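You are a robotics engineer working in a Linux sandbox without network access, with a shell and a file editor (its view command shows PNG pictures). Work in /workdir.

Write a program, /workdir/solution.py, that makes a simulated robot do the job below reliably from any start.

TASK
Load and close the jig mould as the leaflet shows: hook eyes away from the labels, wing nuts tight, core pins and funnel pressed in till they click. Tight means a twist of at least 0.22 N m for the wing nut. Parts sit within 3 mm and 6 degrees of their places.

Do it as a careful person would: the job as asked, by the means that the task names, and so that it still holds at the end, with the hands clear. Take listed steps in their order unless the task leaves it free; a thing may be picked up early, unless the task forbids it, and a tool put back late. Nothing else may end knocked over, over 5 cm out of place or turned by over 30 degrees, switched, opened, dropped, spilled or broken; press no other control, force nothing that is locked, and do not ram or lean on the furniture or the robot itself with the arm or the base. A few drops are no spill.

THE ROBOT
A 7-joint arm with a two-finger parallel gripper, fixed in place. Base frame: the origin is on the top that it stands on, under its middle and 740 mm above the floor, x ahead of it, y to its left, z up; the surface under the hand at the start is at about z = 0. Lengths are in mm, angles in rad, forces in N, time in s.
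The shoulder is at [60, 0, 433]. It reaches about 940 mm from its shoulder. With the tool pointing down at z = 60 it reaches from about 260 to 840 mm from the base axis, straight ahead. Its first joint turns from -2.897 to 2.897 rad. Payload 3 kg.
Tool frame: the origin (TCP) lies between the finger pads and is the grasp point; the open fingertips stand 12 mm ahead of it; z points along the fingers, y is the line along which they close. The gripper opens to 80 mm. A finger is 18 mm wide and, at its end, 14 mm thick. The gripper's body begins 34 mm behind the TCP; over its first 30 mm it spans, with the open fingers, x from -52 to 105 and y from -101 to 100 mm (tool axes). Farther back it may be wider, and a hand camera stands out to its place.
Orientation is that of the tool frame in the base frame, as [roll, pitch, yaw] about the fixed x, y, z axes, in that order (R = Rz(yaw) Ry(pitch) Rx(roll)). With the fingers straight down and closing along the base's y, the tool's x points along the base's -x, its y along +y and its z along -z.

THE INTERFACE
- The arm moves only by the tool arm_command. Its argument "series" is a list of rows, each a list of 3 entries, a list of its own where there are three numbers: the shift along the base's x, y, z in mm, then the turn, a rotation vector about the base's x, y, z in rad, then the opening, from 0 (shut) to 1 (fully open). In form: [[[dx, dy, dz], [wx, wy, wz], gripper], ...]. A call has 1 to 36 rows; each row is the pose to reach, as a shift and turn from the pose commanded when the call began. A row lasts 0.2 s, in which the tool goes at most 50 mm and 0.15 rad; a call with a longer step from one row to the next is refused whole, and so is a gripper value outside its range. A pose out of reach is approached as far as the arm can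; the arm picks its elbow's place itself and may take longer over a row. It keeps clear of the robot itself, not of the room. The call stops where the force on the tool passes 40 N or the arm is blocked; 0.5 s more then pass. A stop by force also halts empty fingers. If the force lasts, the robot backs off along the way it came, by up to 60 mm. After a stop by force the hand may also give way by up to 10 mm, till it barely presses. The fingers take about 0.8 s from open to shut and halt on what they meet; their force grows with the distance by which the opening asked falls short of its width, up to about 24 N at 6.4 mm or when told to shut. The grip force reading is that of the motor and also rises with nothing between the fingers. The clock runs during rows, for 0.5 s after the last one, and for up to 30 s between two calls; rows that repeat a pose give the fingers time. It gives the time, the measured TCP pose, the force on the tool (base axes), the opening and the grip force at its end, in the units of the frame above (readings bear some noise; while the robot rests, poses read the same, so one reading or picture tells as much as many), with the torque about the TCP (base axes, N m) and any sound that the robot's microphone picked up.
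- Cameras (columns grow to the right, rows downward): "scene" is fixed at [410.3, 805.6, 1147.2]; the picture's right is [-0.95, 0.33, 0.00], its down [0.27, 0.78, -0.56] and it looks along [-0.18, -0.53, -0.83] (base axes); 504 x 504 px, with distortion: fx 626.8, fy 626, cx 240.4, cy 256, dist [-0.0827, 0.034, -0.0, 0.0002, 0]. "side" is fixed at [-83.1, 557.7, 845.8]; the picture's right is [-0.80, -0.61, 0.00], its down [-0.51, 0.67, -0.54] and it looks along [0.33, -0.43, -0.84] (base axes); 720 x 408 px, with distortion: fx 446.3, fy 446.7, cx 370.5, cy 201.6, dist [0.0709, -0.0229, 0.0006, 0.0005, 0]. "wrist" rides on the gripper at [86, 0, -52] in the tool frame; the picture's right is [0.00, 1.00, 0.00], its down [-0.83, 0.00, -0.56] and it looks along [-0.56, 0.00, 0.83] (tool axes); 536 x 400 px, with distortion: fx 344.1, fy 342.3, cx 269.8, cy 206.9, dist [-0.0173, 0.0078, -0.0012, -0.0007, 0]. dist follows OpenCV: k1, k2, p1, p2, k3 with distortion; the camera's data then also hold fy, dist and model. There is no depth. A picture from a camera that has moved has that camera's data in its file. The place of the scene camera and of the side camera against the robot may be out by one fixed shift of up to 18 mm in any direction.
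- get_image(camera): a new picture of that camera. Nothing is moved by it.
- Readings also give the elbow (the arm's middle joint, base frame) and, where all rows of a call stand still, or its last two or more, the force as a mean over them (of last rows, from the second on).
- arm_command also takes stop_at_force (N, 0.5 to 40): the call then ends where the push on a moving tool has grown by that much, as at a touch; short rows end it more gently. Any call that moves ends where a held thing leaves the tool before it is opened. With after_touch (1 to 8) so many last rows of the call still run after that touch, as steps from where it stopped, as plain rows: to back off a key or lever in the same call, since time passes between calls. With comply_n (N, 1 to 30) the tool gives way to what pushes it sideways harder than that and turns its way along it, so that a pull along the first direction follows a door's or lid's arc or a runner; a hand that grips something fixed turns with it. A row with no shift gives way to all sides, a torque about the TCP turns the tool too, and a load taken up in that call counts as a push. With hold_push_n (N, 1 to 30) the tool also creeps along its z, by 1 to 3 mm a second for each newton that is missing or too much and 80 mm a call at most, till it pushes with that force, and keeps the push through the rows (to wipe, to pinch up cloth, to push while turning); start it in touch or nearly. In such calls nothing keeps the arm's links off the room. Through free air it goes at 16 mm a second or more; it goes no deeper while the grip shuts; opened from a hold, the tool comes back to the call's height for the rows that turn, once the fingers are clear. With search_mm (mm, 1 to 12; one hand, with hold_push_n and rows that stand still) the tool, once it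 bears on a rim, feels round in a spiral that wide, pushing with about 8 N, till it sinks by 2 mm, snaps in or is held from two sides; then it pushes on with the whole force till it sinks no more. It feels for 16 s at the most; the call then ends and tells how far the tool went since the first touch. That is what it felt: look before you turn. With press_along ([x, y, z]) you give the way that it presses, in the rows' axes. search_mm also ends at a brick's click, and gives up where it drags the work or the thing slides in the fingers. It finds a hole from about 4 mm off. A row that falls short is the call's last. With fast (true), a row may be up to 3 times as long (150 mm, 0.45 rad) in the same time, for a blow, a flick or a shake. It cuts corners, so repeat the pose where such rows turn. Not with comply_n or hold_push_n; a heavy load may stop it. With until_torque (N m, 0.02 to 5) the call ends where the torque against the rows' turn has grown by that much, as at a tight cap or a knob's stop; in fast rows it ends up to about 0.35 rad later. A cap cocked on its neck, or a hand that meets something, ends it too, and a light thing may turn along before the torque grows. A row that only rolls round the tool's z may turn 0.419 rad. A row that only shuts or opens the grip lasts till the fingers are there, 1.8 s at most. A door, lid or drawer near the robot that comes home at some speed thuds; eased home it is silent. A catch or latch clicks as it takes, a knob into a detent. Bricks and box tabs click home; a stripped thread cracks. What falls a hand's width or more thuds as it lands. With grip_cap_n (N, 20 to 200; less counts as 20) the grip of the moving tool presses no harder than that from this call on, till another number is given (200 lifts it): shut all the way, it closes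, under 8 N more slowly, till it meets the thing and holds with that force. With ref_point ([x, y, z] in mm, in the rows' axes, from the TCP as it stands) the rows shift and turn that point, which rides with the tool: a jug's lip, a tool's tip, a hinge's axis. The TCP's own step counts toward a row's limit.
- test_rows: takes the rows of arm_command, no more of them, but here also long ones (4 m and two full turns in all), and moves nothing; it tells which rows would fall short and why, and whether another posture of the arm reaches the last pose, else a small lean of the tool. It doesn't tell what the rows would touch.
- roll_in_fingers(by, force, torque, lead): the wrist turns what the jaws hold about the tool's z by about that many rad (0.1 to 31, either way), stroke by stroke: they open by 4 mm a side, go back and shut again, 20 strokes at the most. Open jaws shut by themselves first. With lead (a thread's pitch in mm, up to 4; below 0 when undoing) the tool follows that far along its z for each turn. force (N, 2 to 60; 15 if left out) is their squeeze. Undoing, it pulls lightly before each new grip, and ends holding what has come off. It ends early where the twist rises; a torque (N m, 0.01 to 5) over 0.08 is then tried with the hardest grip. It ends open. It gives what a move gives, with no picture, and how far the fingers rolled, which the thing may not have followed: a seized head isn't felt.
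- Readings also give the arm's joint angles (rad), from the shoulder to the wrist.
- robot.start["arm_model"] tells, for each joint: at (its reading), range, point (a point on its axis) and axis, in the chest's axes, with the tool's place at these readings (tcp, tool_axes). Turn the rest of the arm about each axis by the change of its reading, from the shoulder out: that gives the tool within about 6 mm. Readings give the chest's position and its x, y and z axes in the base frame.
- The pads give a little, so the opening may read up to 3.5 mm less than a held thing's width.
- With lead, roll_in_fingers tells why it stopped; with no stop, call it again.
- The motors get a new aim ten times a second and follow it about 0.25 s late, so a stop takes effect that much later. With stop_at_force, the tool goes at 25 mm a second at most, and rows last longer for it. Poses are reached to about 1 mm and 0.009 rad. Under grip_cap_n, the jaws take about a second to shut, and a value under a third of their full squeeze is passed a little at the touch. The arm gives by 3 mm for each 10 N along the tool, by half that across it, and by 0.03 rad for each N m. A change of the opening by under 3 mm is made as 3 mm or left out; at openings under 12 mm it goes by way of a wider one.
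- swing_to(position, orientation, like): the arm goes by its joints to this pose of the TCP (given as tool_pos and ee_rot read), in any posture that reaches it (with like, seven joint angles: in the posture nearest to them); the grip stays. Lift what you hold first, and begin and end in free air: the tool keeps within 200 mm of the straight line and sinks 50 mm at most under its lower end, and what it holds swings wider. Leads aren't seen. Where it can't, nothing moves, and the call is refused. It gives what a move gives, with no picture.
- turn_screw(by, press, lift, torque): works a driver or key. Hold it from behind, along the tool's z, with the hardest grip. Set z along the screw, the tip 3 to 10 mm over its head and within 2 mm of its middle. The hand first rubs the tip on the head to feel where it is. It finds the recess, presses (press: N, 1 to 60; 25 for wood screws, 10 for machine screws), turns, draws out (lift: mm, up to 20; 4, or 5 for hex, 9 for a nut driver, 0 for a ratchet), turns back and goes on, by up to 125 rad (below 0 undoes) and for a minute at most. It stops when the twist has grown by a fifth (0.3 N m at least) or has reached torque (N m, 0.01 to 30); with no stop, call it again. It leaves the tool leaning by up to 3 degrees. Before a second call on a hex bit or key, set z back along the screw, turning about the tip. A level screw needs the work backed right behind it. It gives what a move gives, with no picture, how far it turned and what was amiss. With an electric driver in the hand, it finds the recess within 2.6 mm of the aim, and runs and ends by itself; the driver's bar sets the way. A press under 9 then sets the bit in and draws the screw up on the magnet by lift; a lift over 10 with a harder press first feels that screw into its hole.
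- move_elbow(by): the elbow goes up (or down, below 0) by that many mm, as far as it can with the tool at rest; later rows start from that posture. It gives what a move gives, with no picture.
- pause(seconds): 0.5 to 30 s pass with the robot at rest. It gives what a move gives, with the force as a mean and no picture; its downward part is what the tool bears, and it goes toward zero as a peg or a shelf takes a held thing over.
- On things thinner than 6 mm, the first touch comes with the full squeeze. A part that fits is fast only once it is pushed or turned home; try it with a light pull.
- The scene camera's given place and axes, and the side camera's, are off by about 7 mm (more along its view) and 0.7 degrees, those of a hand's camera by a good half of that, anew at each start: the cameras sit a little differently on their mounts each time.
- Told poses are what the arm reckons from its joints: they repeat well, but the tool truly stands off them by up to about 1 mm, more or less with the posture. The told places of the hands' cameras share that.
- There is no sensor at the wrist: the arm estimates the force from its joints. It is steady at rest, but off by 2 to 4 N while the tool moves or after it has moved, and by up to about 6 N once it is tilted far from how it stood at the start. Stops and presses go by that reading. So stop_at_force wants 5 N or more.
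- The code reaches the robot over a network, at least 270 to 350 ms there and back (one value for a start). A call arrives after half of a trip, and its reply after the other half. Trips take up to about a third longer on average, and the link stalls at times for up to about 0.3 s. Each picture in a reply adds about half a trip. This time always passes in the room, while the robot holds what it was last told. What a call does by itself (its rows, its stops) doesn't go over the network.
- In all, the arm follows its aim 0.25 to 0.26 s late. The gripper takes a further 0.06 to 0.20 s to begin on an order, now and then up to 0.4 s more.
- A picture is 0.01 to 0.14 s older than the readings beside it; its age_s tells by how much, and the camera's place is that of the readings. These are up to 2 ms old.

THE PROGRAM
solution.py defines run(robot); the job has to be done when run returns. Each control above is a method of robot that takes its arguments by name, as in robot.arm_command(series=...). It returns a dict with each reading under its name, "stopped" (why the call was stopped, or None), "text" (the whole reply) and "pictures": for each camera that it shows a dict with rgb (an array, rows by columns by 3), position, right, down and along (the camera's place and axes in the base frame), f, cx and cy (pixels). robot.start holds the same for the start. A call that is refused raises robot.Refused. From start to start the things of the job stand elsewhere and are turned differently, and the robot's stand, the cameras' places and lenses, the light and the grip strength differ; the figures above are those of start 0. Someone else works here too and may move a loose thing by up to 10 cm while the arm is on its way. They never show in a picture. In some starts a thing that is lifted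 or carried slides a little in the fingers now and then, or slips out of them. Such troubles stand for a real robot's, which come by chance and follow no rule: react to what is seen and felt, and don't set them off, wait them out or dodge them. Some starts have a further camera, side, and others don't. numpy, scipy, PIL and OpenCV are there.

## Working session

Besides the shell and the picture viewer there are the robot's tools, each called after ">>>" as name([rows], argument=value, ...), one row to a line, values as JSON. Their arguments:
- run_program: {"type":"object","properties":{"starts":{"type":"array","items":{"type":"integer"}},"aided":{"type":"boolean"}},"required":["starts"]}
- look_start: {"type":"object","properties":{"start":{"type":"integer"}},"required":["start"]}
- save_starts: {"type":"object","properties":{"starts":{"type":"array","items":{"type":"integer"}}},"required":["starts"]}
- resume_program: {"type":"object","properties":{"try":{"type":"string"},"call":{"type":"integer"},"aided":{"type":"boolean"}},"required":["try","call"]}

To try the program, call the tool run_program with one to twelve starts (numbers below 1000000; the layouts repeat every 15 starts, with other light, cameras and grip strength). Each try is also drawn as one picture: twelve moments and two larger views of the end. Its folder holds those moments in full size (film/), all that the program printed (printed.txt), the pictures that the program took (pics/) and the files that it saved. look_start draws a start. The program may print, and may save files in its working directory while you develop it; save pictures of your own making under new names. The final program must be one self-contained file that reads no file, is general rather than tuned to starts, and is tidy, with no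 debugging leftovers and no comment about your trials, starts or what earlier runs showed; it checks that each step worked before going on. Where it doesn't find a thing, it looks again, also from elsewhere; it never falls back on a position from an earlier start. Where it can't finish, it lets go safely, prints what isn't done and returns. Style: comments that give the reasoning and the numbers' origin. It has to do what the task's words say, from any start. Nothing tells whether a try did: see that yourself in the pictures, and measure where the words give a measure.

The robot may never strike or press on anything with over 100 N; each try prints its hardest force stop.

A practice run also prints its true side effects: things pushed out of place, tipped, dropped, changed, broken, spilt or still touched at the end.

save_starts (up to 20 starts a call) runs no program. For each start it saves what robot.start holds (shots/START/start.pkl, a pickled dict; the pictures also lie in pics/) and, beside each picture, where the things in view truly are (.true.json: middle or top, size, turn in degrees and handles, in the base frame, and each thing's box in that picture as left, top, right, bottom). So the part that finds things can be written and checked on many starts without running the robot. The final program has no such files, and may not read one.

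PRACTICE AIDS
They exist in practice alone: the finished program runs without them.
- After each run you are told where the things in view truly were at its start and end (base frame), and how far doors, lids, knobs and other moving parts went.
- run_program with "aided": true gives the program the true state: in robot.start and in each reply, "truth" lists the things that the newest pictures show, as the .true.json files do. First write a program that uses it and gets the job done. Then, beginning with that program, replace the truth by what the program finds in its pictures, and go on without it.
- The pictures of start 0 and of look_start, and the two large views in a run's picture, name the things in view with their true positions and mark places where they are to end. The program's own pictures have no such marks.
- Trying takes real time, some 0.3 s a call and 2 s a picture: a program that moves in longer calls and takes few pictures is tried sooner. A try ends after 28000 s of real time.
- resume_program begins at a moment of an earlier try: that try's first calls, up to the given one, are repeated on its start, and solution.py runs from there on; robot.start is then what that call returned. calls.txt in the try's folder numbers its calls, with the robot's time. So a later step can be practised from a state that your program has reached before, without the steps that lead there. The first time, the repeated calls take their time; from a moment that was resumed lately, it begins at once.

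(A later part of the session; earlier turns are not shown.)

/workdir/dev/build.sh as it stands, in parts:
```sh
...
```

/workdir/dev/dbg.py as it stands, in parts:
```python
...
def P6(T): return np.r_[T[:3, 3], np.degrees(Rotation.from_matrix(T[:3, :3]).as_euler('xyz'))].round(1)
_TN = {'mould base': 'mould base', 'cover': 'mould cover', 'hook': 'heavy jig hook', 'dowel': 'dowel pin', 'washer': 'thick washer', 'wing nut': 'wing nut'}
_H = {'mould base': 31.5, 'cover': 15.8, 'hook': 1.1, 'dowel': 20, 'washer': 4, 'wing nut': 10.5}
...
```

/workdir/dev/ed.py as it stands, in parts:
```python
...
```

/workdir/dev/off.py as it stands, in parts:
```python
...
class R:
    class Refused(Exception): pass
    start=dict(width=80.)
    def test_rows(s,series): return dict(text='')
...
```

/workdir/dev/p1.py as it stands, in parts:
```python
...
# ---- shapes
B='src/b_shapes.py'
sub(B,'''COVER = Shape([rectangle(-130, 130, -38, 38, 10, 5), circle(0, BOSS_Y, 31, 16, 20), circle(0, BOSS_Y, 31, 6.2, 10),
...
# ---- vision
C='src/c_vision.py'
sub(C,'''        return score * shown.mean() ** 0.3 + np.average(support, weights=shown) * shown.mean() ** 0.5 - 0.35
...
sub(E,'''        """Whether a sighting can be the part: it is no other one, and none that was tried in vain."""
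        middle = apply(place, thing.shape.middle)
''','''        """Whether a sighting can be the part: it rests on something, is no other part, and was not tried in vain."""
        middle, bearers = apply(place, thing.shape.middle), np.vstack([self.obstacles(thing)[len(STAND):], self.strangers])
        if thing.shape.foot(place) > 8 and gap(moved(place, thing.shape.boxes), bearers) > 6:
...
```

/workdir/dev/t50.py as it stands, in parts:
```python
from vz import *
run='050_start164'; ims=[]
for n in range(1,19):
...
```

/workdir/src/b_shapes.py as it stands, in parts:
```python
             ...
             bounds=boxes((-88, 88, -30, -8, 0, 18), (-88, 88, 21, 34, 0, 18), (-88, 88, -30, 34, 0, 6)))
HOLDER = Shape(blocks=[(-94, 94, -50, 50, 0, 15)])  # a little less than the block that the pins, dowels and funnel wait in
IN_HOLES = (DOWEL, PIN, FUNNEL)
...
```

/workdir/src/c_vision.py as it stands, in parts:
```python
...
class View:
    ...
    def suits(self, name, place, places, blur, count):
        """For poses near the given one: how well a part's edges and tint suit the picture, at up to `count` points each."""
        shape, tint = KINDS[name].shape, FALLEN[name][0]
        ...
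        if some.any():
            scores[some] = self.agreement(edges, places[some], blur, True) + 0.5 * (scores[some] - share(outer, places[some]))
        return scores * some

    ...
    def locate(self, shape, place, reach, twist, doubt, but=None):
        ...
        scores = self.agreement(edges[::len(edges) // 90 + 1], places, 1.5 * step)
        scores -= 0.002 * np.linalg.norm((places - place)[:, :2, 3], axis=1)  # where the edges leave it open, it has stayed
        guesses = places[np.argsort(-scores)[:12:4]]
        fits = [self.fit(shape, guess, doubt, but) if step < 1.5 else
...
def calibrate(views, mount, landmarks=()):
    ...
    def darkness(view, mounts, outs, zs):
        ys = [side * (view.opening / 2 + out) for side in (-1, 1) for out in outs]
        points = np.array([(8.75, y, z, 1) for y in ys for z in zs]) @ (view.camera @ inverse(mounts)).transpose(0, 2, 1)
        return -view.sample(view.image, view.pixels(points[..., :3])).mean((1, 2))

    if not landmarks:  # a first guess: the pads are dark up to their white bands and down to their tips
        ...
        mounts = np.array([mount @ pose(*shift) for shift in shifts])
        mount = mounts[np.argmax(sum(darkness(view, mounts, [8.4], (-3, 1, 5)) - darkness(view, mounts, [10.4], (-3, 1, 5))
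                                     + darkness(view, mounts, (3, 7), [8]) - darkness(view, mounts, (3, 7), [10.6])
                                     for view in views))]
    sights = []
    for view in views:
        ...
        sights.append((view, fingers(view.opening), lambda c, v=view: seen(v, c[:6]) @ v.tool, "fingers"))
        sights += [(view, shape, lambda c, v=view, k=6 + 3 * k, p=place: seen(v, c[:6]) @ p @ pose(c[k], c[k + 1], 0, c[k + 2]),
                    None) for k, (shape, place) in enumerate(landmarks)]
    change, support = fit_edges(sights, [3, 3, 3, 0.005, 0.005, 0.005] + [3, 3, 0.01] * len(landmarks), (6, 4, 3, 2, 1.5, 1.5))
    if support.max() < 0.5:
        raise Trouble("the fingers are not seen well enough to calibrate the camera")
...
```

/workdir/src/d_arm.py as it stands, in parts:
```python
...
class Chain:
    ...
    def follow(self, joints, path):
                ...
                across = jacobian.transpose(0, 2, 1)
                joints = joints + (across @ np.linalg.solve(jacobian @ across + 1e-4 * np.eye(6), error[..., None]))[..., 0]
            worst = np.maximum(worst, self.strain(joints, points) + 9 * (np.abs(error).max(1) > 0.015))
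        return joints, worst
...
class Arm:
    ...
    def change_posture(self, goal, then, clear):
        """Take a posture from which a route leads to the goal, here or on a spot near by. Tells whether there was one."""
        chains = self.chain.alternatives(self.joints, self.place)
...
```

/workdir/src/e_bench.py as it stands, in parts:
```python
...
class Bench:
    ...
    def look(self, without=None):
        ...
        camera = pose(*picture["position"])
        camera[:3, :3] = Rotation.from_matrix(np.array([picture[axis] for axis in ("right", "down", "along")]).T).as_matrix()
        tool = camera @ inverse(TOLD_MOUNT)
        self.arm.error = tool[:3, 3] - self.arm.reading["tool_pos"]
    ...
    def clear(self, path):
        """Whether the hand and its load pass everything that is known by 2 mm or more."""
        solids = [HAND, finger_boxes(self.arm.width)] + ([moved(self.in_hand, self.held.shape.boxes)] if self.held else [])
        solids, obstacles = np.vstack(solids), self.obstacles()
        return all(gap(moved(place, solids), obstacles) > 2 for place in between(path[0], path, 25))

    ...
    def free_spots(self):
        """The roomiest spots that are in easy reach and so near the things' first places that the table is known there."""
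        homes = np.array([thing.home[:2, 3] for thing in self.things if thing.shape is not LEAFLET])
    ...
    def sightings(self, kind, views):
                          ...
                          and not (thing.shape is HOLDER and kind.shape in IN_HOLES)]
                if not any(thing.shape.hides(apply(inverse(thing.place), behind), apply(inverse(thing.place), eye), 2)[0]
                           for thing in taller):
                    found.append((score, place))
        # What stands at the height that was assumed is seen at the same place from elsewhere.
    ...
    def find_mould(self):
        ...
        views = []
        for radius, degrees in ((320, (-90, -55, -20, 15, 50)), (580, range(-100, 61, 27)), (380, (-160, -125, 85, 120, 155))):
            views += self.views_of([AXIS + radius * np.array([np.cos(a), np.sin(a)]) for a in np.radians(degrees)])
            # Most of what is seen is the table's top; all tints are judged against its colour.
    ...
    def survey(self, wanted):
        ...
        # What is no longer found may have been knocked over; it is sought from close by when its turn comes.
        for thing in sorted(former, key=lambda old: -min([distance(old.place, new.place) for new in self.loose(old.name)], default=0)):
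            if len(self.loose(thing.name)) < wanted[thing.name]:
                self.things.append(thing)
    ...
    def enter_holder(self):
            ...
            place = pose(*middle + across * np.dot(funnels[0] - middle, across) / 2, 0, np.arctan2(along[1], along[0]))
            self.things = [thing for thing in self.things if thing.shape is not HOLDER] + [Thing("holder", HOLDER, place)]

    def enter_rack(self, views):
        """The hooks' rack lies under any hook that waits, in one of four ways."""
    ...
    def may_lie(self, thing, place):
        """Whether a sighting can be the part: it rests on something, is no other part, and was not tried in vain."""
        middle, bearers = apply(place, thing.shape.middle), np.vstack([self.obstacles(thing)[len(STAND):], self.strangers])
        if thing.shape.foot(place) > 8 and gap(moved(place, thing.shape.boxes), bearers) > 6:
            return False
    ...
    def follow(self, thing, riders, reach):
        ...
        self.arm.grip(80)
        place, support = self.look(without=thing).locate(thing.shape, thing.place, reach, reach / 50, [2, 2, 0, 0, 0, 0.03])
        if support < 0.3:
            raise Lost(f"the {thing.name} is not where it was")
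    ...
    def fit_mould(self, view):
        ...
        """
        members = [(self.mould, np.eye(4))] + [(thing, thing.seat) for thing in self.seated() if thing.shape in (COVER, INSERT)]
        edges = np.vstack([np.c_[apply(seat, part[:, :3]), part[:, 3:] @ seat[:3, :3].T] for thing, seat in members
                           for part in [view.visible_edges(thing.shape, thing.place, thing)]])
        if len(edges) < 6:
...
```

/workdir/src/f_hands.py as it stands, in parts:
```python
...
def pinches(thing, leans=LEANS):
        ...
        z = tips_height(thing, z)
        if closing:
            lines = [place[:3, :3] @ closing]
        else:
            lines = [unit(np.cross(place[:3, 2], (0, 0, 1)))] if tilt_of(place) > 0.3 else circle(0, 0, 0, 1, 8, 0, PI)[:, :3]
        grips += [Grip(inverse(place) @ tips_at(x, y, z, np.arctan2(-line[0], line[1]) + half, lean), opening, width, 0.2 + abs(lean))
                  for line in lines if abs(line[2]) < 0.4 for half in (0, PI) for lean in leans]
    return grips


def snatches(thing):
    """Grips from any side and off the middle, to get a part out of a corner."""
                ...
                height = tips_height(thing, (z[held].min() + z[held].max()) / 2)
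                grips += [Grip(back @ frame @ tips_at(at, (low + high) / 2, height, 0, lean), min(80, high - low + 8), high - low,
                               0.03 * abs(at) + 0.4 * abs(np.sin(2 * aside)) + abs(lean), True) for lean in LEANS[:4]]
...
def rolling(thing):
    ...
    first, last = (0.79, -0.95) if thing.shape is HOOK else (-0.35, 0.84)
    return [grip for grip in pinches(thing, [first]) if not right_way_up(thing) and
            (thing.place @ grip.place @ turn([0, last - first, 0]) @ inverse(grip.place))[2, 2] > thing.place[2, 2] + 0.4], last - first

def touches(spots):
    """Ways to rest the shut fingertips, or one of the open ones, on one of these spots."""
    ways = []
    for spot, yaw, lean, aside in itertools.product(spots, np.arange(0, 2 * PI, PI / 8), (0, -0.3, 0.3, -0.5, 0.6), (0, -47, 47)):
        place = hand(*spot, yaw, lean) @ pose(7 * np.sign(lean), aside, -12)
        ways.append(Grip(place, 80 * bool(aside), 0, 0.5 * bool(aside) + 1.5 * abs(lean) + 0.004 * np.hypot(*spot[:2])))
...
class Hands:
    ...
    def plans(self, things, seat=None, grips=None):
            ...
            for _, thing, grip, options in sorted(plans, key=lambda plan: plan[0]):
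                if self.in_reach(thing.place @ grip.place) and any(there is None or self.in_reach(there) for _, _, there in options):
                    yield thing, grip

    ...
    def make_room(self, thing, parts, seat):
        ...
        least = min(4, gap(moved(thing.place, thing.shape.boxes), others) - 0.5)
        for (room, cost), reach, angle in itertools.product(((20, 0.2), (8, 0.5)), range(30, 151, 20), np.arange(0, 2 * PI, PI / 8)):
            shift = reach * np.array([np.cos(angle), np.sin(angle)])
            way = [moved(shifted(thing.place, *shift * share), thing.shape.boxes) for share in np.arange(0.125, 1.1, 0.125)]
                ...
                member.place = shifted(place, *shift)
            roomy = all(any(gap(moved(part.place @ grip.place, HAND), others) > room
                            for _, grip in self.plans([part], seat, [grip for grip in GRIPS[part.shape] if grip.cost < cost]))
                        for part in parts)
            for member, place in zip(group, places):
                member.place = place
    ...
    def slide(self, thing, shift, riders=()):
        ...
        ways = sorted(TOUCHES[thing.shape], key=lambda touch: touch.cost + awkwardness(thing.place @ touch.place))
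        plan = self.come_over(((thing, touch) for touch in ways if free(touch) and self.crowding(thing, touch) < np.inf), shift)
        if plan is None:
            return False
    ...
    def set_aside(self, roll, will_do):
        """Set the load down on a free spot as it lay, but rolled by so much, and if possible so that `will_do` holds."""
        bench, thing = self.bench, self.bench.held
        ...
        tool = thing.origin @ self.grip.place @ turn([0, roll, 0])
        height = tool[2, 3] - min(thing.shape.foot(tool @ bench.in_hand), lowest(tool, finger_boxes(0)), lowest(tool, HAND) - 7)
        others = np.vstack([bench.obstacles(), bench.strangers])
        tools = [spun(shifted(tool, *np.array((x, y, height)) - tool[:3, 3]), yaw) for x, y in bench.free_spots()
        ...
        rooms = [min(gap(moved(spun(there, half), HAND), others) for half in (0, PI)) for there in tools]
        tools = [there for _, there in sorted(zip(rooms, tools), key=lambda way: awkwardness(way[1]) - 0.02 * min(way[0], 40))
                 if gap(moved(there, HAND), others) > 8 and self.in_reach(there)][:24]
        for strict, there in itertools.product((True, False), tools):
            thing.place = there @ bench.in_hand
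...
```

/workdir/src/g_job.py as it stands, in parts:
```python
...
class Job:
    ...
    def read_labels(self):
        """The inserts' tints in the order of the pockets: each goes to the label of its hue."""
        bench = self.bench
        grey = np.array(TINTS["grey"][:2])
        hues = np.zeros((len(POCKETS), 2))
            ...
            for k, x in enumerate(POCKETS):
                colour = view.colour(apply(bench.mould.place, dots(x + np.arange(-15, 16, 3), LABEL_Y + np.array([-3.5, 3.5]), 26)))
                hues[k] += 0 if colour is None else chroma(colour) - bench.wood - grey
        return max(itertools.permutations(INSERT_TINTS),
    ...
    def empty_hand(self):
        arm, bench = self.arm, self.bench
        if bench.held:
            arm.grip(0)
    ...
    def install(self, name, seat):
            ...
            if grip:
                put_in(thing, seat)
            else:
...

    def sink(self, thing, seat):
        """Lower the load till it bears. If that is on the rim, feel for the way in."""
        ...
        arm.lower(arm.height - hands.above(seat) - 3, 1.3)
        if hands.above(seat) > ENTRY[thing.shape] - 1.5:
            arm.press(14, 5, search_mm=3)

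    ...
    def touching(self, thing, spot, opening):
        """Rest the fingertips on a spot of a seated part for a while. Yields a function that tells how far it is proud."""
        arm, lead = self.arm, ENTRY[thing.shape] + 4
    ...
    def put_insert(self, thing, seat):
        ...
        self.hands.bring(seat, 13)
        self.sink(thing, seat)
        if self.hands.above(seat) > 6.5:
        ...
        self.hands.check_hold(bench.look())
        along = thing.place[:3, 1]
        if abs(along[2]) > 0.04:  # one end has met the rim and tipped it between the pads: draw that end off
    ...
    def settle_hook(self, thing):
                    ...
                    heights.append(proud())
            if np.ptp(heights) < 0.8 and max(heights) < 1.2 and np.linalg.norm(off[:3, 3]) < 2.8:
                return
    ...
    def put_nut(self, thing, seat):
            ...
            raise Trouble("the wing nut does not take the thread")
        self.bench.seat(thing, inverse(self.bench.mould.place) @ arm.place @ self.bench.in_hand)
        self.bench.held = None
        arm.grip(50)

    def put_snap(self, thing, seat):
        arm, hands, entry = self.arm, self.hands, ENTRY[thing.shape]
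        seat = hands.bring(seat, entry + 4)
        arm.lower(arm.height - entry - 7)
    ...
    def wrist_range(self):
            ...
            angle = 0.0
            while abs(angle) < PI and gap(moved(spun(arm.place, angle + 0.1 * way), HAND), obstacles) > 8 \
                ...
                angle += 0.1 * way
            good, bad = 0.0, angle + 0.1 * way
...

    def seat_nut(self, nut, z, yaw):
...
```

```bash
cd /workdir && cat > dev/p4.py <<'EOF'
from ed import *
B,C,D,E,F,G=['src/'+n+'.py' for n in ('b_shapes','c_vision','d_arm','e_bench','f_hands','g_job')]
sub(G,"np.linalg.norm(off[:3, 3]) < 2.8:","np.linalg.norm(off[:3, 3]) < 2.5:")
sub(B,"HOLDER = Shape(blocks=[(-94, 94, -50, 50, 0, 15)])  # a little less than the block that the pins, dowels and funnel wait in","# A little less than the block that the pins, the dowels and the funnel wait in.\nHOLDER = Shape(blocks=[(-94, 94, -50, 50, 0, 15)])")
sub(C,"For poses near the given one: how well a part's edges and tint suit the picture, at up to `count` points each.","For poses near the given one: how well a part's edges and tint suit the picture, at `count` points each.")
sub(C,"        scores -= 0.002 * np.linalg.norm((places - place)[:, :2, 3], axis=1)  # where the edges leave it open, it has stayed\n","        # Where the edges leave it open, the thing has stayed.\n        scores -= 0.002 * np.linalg.norm((places - place)[:, :2, 3], axis=1)\n")
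sub(C,"            scores[some] = self.agreement(edges, places[some], blur, True) + 0.5 * (scores[some] - share(outer, places[some]))\n","            contrast = scores[some] - share(outer, places[some])\n            scores[some] = self.agreement(edges, places[some], blur, True) + 0.5 * contrast\n")
sub(C,"        points = np.array([(8.75, y, z, 1) for y in ys for z in zs]) @ (view.camera @ inverse(mounts)).transpose(0, 2, 1)\n","        points = np.array([(8.75, y, z, 1) for y in ys for z in zs])\n        points = points @ (view.camera @ inverse(mounts)).transpose(0, 2, 1)\n")
cut(C,"        mount = mounts[np.argmax(sum(darkness","    sights = []",'''        bands = [darkness(view, mounts, [8.4], (-3, 1, 5)) - darkness(view, mounts, [10.4], (-3, 1, 5))
                 for view in views]
        tips = [darkness(view, mounts, (3, 7), [8]) - darkness(view, mounts, (3, 7), [10.6]) for view in views]
        mount = mounts[np.argmax(sum(bands + tips))]
''')
cut(C,"        sights += [(view, shape, lambda c, v=view, k=6","    if support.max() < 0.5:",'''        for number, (shape, place) in enumerate(landmarks):
            def placing(change, view=view, place=place, first=6 + 3 * number):
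                x, y, yaw = change[first:first + 3]
                return seen(view, change[:6]) @ place @ pose(x, y, 0, yaw)

            sights.append((view, shape, placing, None))
    doubt = [3, 3, 3, 0.005, 0.005, 0.005] + [3, 3, 0.01] * len(landmarks)
    change, support = fit_edges(sights, doubt, (6, 4, 3, 2, 1.5, 1.5))
''')
sub(D,"                joints = joints + (across @ np.linalg.solve(jacobian @ across + 1e-4 * np.eye(6), error[..., None]))[..., 0]\n","                damped = jacobian @ across + 1e-4 * np.eye(6)\n                joints = joints + (across @ np.linalg.solve(damped, error[..., None]))[..., 0]\n")
sub(D,"Take a posture from which a route leads to the goal, here or on a spot near by. Tells whether there was one.","Take a posture, here or near by, from which a route leads to the goal. Tells whether there was one.")
sub(E,'''        camera[:3, :3] = Rotation.from_matrix(np.array([picture[axis] for axis in ("right", "down", "along")]).T).as_matrix()
''','''        axes = np.array([picture[axis] for axis in ("right", "down", "along")]).T
        camera[:3, :3] = Rotation.from_matrix(axes).as_matrix()
''')
sub(E,'''        solids = [HAND, finger_boxes(self.arm.width)] + ([moved(self.in_hand, self.held.shape.boxes)] if self.held else [])
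        solids, obstacles = np.vstack(solids), self.obstacles()
''','''        load = [moved(self.in_hand, self.held.shape.boxes)] if self.held else []
        solids, obstacles = np.vstack([HAND, finger_boxes(self.arm.width), *load]), self.obstacles()
''')
sub(E,"The roomiest spots that are in easy reach and so near the things' first places that the table is known there.","The roomiest spots in easy reach, so near the things' first places that the table is known there.")
sub(E,'''        middle, bearers = apply(place, thing.shape.middle), np.vstack([self.obstacles(thing)[len(STAND):], self.strangers])
''','''        middle = apply(place, thing.shape.middle)
        bearers = np.vstack([self.obstacles(thing)[len(STAND):], self.strangers])
''')
sub(E,'''        place, support = self.look(without=thing).locate(thing.shape, thing.place, reach, reach / 50, [2, 2, 0, 0, 0, 0.03])
''','''        view = self.look(without=thing)
        place, support = view.locate(thing.shape, thing.place, reach, reach / 50, [2, 2, 0, 0, 0, 0.03])
''')
sub(E,'''        members = [(self.mould, np.eye(4))] + [(thing, thing.seat) for thing in self.seated() if thing.shape in (COVER, INSERT)]
''','''        members = [(self.mould, np.eye(4))]
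        members += [(thing, thing.seat) for thing in self.seated() if thing.shape in (COVER, INSERT)]
''')
sub(E,'''        for radius, degrees in ((320, (-90, -55, -20, 15, 50)), (580, range(-100, 61, 27)), (380, (-160, -125, 85, 120, 155))):
''','''        sweeps = (320, (-90, -55, -20, 15, 50)), (580, range(-100, 61, 27)), (380, (-160, -125, 85, 120, 155))
        for radius, degrees in sweeps:
''')
sub(E,'''        for thing in sorted(former, key=lambda old: -min([distance(old.place, new.place) for new in self.loose(old.name)], default=0)):
''','''        former.sort(key=lambda old: -min([distance(old.place, new.place) for new in self.loose(old.name)], default=0))
        for thing in former:
''')
sub(E,'''            self.things = [thing for thing in self.things if thing.shape is not HOLDER] + [Thing("holder", HOLDER, place)]
''','''            self.things = [thing for thing in self.things if thing.shape is not HOLDER]
            self.things.append(Thing("holder", HOLDER, place))
''')
sub(E,'''                if not any(thing.shape.hides(apply(inverse(thing.place), behind), apply(inverse(thing.place), eye), 2)[0]
                           for thing in taller):
''','''                if not any(thing.shape.hides(apply(back, behind), apply(back, eye), 2)[0]
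                           for thing in taller for back in [inverse(thing.place)]):
''')
sub(F,'''        arm, bench = self.arm, self.bench
        for _, seat, there in self.seat_options(''','''        bench = self.bench
        for _, seat, there in self.seat_options(''')
cut(F,"        if closing:\n","    return grips\n",'''        if closing:
            lines = [place[:3, :3] @ closing]
        elif tilt_of(place) > 0.3:
            lines = [unit(np.cross(place[:3, 2], (0, 0, 1)))]
        else:
            lines = circle(0, 0, 0, 1, 8, 0, PI)[:, :3]
        yaws = [np.arctan2(-line[0], line[1]) + half for line in lines if abs(line[2]) < 0.4 for half in (0, PI)]
        grips += [Grip(inverse(place) @ tips_at(x, y, z, yaw, lean), opening, width, 0.2 + abs(lean))
                  for yaw in yaws for lean in leans]
''')
cut(F,"                grips += [Grip(back @ frame","    return grips\n",'''                cost = 0.03 * abs(at) + 0.4 * abs(np.sin(2 * aside))
                grips += [Grip(back @ frame @ tips_at(at, (low + high) / 2, height, 0, lean), min(80, high - low + 8),
                               high - low, cost + abs(lean), True) for lean in LEANS[:4]]
''')
cut(F,"    return [grip for grip in pinches(thing, [first])","\n\ndef touches",'''    roll = turn([0, last - first, 0])
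    grips = [grip for grip in pinches(thing, [first]) if not right_way_up(thing)
             and (thing.place @ grip.place @ roll @ inverse(grip.place))[2, 2] > thing.place[2, 2] + 0.4]
    return grips, last - first
''')
sub(F,'''    ways = []
    for spot, yaw, lean, aside in itertools.product(spots, np.arange(0, 2 * PI, PI / 8), (0, -0.3, 0.3, -0.5, 0.6), (0, -47, 47)):
''','''    ways, yaws = [], np.arange(0, 2 * PI, PI / 8)
    for spot, yaw, lean, aside in itertools.product(spots, yaws, (0, -0.3, 0.3, -0.5, 0.6), (0, -47, 47)):
''')
sub(F,'''                if self.in_reach(thing.place @ grip.place) and any(there is None or self.in_reach(there) for _, _, there in options):
''','''                seat_in_reach = (there is None or self.in_reach(there) for _, _, there in options)
                if self.in_reach(thing.place @ grip.place) and any(seat_in_reach):
''')
sub(F,'''        for (room, cost), reach, angle in itertools.product(((20, 0.2), (8, 0.5)), range(30, 151, 20), np.arange(0, 2 * PI, PI / 8)):
''','''        demands, angles = ((20, 0.2), (8, 0.5)), np.arange(0, 2 * PI, PI / 8)
        for (room, cost), reach, angle in itertools.product(demands, range(30, 151, 20), angles):
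''')
sub(F,'''            roomy = all(any(gap(moved(part.place @ grip.place, HAND), others) > room
                            for _, grip in self.plans([part], seat, [grip for grip in GRIPS[part.shape] if grip.cost < cost]))
                        for part in parts)
''','''            grips = [grip for grip in GRIPS[parts[0].shape] if grip.cost < cost]
            roomy = all(any(gap(moved(part.place @ grip.place, HAND), others) > room
                            for _, grip in self.plans([part], seat, grips)) for part in parts)
''')
sub(F,'''        plan = self.come_over(((thing, touch) for touch in ways if free(touch) and self.crowding(thing, touch) < np.inf), shift)
''','''        plans = ((thing, touch) for touch in ways if free(touch) and self.crowding(thing, touch) < np.inf)
        plan = self.come_over(plans, shift)
''')
sub(F,"Set the load down on a free spot as it lay, but rolled by so much, and if possible so that `will_do` holds.","Set the load down on a free spot as it lay but rolled by so much, if possible so that `will_do` holds.")
sub(F,'''        height = tool[2, 3] - min(thing.shape.foot(tool @ bench.in_hand), lowest(tool, finger_boxes(0)), lowest(tool, HAND) - 7)
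''','''        foot = min(thing.shape.foot(tool @ bench.in_hand), lowest(tool, finger_boxes(0)), lowest(tool, HAND) - 7)
        height = tool[2, 3] - foot
''')
sub(F,'''        tools = [there for _, there in sorted(zip(rooms, tools), key=lambda way: awkwardness(way[1]) - 0.02 * min(way[0], 40))
                 if gap(moved(there, HAND), others) > 8 and self.in_reach(there)][:24]
''','''        ways = sorted(zip(rooms, tools), key=lambda way: awkwardness(way[1]) - 0.02 * min(way[0], 40))
        tools = [there for _, there in ways if gap(moved(there, HAND), others) > 8 and self.in_reach(there)][:24]
''')
sub(G,'''                colour = view.colour(apply(bench.mould.place, dots(x + np.arange(-15, 16, 3), LABEL_Y + np.array([-3.5, 3.5]), 26)))
''','''                label = dots(x + np.arange(-15, 16, 3), LABEL_Y + np.array([-3.5, 3.5]), 26)
                colour = view.colour(apply(bench.mould.place, label))
''')
sub(G,"Rest the fingertips on a spot of a seated part for a while. Yields a function that tells how far it is proud.","Rest the fingertips on a spot of a seated part. Yields a function that tells how far it is proud.")
cut(G,"            while abs(angle) < PI and gap(","            good, bad = 0.0",'''            while abs(angle) < PI:
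                path = [spun(arm.place, (angle + 0.1 * way) * k / 4) for k in (1, 2, 3, 4)]
                if gap(moved(path[-1], HAND), obstacles) <= 8 or arm.chain.follow(arm.joints, path)[1][0] >= 0.8:
                    break
                angle += 0.1 * way
''')
sub(G,'''                while arm.reading["torque"][2] - slack < 0.7 and (first_yaw - yaw_of(arm.place) + 0.3) % (2 * PI) < room + 0.25:
''','''                while arm.reading["torque"][2] - slack < 0.7 and self.stroke(first_yaw) < room - 0.05:
''')
sub(G,'''        turned = (first_yaw - yaw_of(arm.place) + 0.3) % (2 * PI) - 0.3
        self.seat_nut(nut, nut.place[2, 3] - turned * PITCH / (2 * PI), yaw_of(arm.place) + PI / 2 * (arm.width > 26))
''','''        sunk = self.stroke(first_yaw) * PITCH / (2 * PI)
        self.seat_nut(nut, nut.place[2, 3] - sunk, yaw_of(arm.place) + PI / 2 * (arm.width > 26))
''')
sub(G,'''    def seat_nut(self''','''    def stroke(self, first_yaw):
        """How far the hand has turned clockwise since it had that yaw."""
        return (first_yaw - yaw_of(self.arm.place) + 0.3) % (2 * PI) - 0.3

    def seat_nut(self''')
sub(G,'''        """The hand can turn right round a stud only from about 230 mm off the arm's axis. The cover has left room behind."""''','''        """The hand can turn right round a stud only from 230 mm off the arm's axis; the cover has left room for that."""'''.replace("; the cover has left room for that",", so the mould is slid out"))
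# the part is the one in the hand
sub(G,"put_in(thing, seat)","put_in(seat)")
for n in ('insert','hook','dowel','cover','washer','nut','snap'): sub(G,f"def put_{n}(self, thing, seat):",f"def put_{n}(self, seat):")
sub(G,"self.sink(thing, seat)","self.sink(seat)",0)
sub(G,"def sink(self, thing, seat):","def sink(self, seat):")
sub(G,"        if hands.above(seat) > ENTRY[thing.shape] - 1.5:\n            arm.press(14","        if hands.above(seat) > ENTRY[self.bench.held.shape] - 1.5:\n            arm.press(14")
sub(G,"        along = thing.place[:3, 1]","        along = bench.held.place[:3, 1]")
sub(G,"        self.bench.seat(thing, inverse(self.bench.mould.place) @ arm.place @ self.bench.in_hand)\n        self.bench.held = None\n","        bench.seat(bench.held, inverse(bench.mould.place) @ arm.place @ bench.in_hand)\n        bench.held = None\n")
sub(G,"    def put_nut(self, seat):\n        arm = self.arm\n","    def put_nut(self, seat):\n        arm, bench = self.arm, self.bench\n")
sub(G,"        arm, hands, entry = self.arm, self.hands, ENTRY[thing.shape]\n        seat = hands.bring","        arm, hands, thing = self.arm, self.hands, self.bench.held\n        entry = ENTRY[thing.shape]\n        seat = hands.bring")
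EOF
cat > dev/wrap.py <<'EOF'
import glob,io,tokenize,ast,re
def wrap(src):
    lines=src.split('\n'); toks=list(tokenize.generate_tokens(io.StringIO(src).readline)); stack=[]; cand={}
    for a,t in zip([None]+toks,toks):
        r,c=t.start
        if stack and a.end[0]==r and len(lines[r-1])>120:
            pen={'for':0,'if':4,'and':6,'or':6,'+':12,'-':12}.get(t.string) if lines[r-1][c-1]==' ' else None
            if a.string==',' and t.string not in ')]}': pen=8
            if pen is not None and c<=120 and stack[-1]+len(lines[r-1])-c<=120 and c-stack[-1]>8:
                cand.setdefault(r,[]).append((20*len(stack)+pen-c/40,c,stack[-1]))
        if t.type==tokenize.OP and t.string in '([{': stack.append(c+1)
        if t.type==tokenize.OP and t.string in ')]}': stack.pop()
    for r in sorted(cand,reverse=True):
        _,c,ind=min(cand[r]); l=lines[r-1]; lines[r-1:r]=[l[:c].rstrip(),' '*ind+l[c:]]
    return '\n'.join(lines)
for f in sorted(glob.glob('/workdir/src/*.py')):
    s=open(f).read(); w=wrap(s); assert ast.dump(ast.parse(s))==ast.dump(ast.parse(w)); open(f,'w').write(w)
EOF
cd dev && python p4.py && rm -rf src_pre && cp -r ../src src_pre && python wrap.py; cd ..; diff -r dev/src_pre src | grep '^>' | cut -c3-; echo ----; for f in src/*.py; do awk -v f=$f 'length>120{print f":"NR": "$0}' $f; done
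```

```text
WASHER = Shape([circle(0, 0, 8, 10.35, 28), circle(0, 0, 8, 5.3, 20), circle(0, 0, 0.5, 11, 28)],
               rounds=[(0, 0, 11, 0, 7.5)])
          ("thin", dots((-9,), (-14, -10, 4, 14, 22, 25), 1.1)),
          ("not thin", dots((-13.5, -4.5), (-15, 5, 14, 22), 1.1))]),
    Kind("core pin", PIN, 18, 0, 1.5,
         [("grey", ring(4.5, 15)), ("white", ring(4.5, 15)), ("wood", ring(19, 10, count=12))]),
    **{tint + " insert": (tint, [UPRIGHT, (ON_HEAD, PI),
                                 *[(rest, 2 * PI) for rest in (ON_SIDE, ON_SIDE.T, ON_END, ON_END.T)]])
        inner, near, far = (shape.hides(2 * points - eye, eye, margin)
                            for margin in (-0.5, 0.7, max(4, shape.size / 6)))
        edges, inner, outer = (part[::len(part) // count + 1]
                               for part in (self.own_edges(shape, place), *self.silhouette(shape, place)))
        likely = self.likeness((FALLEN[name][0], apply(rest, shape.middle) + ring(min(6, shape.size), 0)),
                               np.c_[spots, spots[:, 2]])
        places = np.array([pose(x, y) @ turned for turned in (spun(place, yaw) for yaw in yaws) for x in steps
                           for y in steps])
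                cv2.line(known, *(tuple(np.int32(pixel + way * along + 0.5)) for way in (-1, 1)),
                         (x * x - y * y, 2 * x * y), 5)
        change, support = fit_edges([(self, shape, lambda change: nudged(place, change), but)], doubt,
                                    (4, 2.5, 1.5, 1.5))
            swings = [chain[:k + 1] for chain in self.chain.alternatives(self.joints, self.place)
                      for k in range(len(chain))]
            route = next((route for route in routes
                          if self.reaches(route[1] + ([] if route[2] else route[3] + list(then)))), None)
        rated = [(min(130, gap(boxes((x - 1, x + 1, y - 1, y + 1, 0, 20)), solids))
                  - 0.03 * distance(pose(x, y), self.arm.place), x, y)
                self.things += [Thing(name, KINDS[name].shape, place)
                                for place in self.sightings(KINDS[name], views)[:missing]]
        pins, funnels = ([thing.place[:2, 3] for thing in self.loose(name) if not thing.fallen]
                         for name in ("core pin", "funnel"))
        spots = [thing.middle, thing.parted, apply(thing.origin, thing.shape.middle),
                 *(thing.parted + ring(135, 0, count=6))]
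        sights = [(view, thing.shape, lambda change, seat=seat: adjusted(start, change) @ seat, thing)
                  for thing, seat in members]
    + [Grip(hand(0, 0, 23.5, yaw, lean), 80, 71.5, 0.8 + 1.5 * abs(lean)) for yaw in (0, PI)
       for lean in (0, -0.2, -0.4)],
    NUT: [Grip(hand(0, 0, 14.5, yaw + aside), 34, 15.2, abs(aside) / 2) for yaw in (0, PI)
          for aside in (0, -0.42, 0.42)]
            way = [moved(shifted(thing.place, *shift * share), thing.shape.boxes)
                   for share in np.arange(0.125, 1.1, 0.125)]
            return all(gap(moved(pose(*np.multiply(shift, share)), solids), others) > 2.5
                       for share in np.arange(0, 1.1, 0.125))
        fits = [view.locate(thing.shape, thing.place, reach, twist, [2, 2, 0.5, 0.01, 0.01, twist / 4], thing)
                for reach in (1, 5)]
                *[(f"core pin {k + 1}", install, "core pin", pose(x + PIN_X, PIN_Y, TOP_Z))
                  for k, x in enumerate(POCKETS)],
----
```

```bash
cd /workdir && sed -i 's/_wrap(Job, .leave_nut/_wrap(Job, '"'"'leave_nut/' dev/dbg.py && dev/build.sh dev/dbg.py && cd dev && cat > t52.py <<'EOF'
from off import *
import types,symtable,builtins
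O=types.ModuleType('old'); exec(''.join(open(f).read() for f in sorted(glob.glob('/workdir/dev/src_bak_049/*.py'))),O.__dict__)
src=''.join(open(f).read() for f in sorted(glob.glob('/workdir/src/*.py'))); N=types.ModuleType('new'); exec(src,N.__dict__)
def walk(t):
    for s in t.get_symbols():
        if s.is_global() and s.is_referenced() and s.get_name() not in N.__dict__ and not hasattr(builtins,s.get_name()): print('undefined',t.get_name(),s.get_name())
    for c in t.get_children(): walk(c)
walk(symtable.symtable(src,'s','exec'))
rng=np.random.default_rng(0); key=lambda G:np.array([[*g.place.ravel(),g.opening,g.width,g.cost,g.least] for g in G])
for name in FALLEN:
    for rest,_ in FALLEN[name][1]:
        P=pose(400,100,10,rng.uniform(-3,3))@rest
        a,b=(M.Thing(name,M.KINDS[name].shape,P) for M in (O,N))
        if name=='cover': continue
        for f in (lambda M,t:M.pinches(t),lambda M,t:M.snatches(t),lambda M,t:M.rolling(t)[0]):
            assert np.allclose(key(f(O,a)),key(f(N,b))),name
assert np.allclose(key(O.TOUCHES[O.RACK]),key(N.TOUCHES[N.RACK]))
run='050_start164'; R=[]
for M in (O,N):
    V=[M.View(c.c,c.tool,c.opening,TOLD_MOUNT,None) for c in (ld(run,k) for k in range(1,8))]
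    m=M.calibrate(V,TOLD_MOUNT); R.append(M.calibrate(V,m,[(M.BASE,next(t.place for t in ld(run,30).th if t.name=='mould base'))]))
print(np.abs(R[0]-R[1]).max())
j=job_of('050_start161',5); a,b,h=j.arm,j.bench,j.hands
for t in b.things: t.origin=t.place
a.at_ease=a.place,a.joints
h.slide=lambda *x: print('slide',x[1]) or True
t=time.time(); h.make_room(b.loose('rack')[0],b.loose('hook'),pose(-72,-3,HOOK_Z)); print(time.time()-t)
w=b.loose('washer')[0]; b.held=w; h.grip=GRIPS[WASHER][0]; b.in_hand=inverse(h.grip.place); h.set_down=lambda p: print('down',P6(p)); h.set_aside(0,lambda:True)
b.held=None; a.go=lambda *p,**k: print('go',len(p)); a.swing=lambda s: print('swing',len(s)); ch=a.chain.alternatives; a.chain.alternatives=lambda q,p: ([],[]) if q is not None and p is not None and np.allclose(p,a.place) else ch(q,p)
print(a.change_posture(hand(400,100,115,0),[],b.clear)); print(j.wrist_range())
EOF
python t52.py; cd ..; dev/build.sh; python -c "import solution"; tail -c 200 solution.py; grep -n -i "start [0-9]\|trial\|debug\|earlier run" solution.py
```

```text
undefined top x
undefined top corners
undefined top y
undefined top z
undefined top r
undefined top x0
undefined top z0
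undefined top x1
undefined top z1
undefined top aside
undefined top tint
undefined top up
undefined top kind
undefined top rest
undefined top yaw
undefined top cost
undefined top lean
0.0
ue
            undone += [step[0] for step in steps[number:]]
            job.give_up()
            break
    print(f"Not done: {', '.join(undone)}." if undone else "The mould is loaded and closed.")
700:    trials = np.vstack([change, np.diag(0.01 * doubt)])
713:                pixels = view.project(edges, np.array([placing(change + trial) for trial in trials]))[0]
1155:        self.trials = 0  # how often it was sought since it was last picked up
2199:        thing.trials += 1
2200:        return (thing.shape is not NUT and thing.trials < 3 and np.hypot(*off[:2, 3]) < 2.8 and off[2, 2] > 0.98
2209:            self.arm.clicked, thing.trials = False, 0
2386:            if not self.arm.clicked or thing.trials:
2390:        if not self.arm.clicked or thing.trials:
Traceback (most recent call last):
  File "/workdir/dev/t52.py", line 24, in <module>
    j=job_of('050_start161',5); a,b,h=j.arm,j.bench,j.hands
  File "/workdir/dev/off.py", line 10, in job_of
    S.STATE=base64.b64encode(zlib.compress(open(f,'rb').read())); r=R(); j=Job(r); S._load(j,r)
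                                                                           ~~~^^^
  File "/workdir/solution.py", line 2677, in g
    r = f(self, *a, **k)
  File "/workdir/solution.py", line 2116, in __init__
    self.arm = Arm(robot)
               ~~~^^^^^^^
  File "/workdir/solution.py", line 891, in __init__
    self.at_ease = self.place, self.joints  # as it stands at the start, no joint is near its end
                   ^^^^^^^^^^
  File "/workdir/solution.py", line 895, in place
    result = pose(*self.reading["tool_pos"] + self.error)
                   ~~~~~~~~~~~~^^^^^^^^^^^^
KeyError: 'tool_pos'
```

```bash
cd /workdir && dev/build.sh dev/dbg.py && cd dev && sed -i "s/start=dict(width=80.)/start=pickle.load(open('\/workdir\/shots\/0\/start.pkl','rb'))/" off.py && python t52.py 2>&1 | grep -v "undefined top"; cd ..; dev/build.sh; python -c "import solution"; wc -l solution.py; cp solution.py dev/cand1.py
```

```text
0.0
slide [  -0. -110.]
20.914265871047974
down [ 59.48 400.     0.    -0.    -0.    90.  ]
go 27
swing 0
go 0
True
[-2.400000000000001, 3.2000000000000015]
2638 solution.py
```

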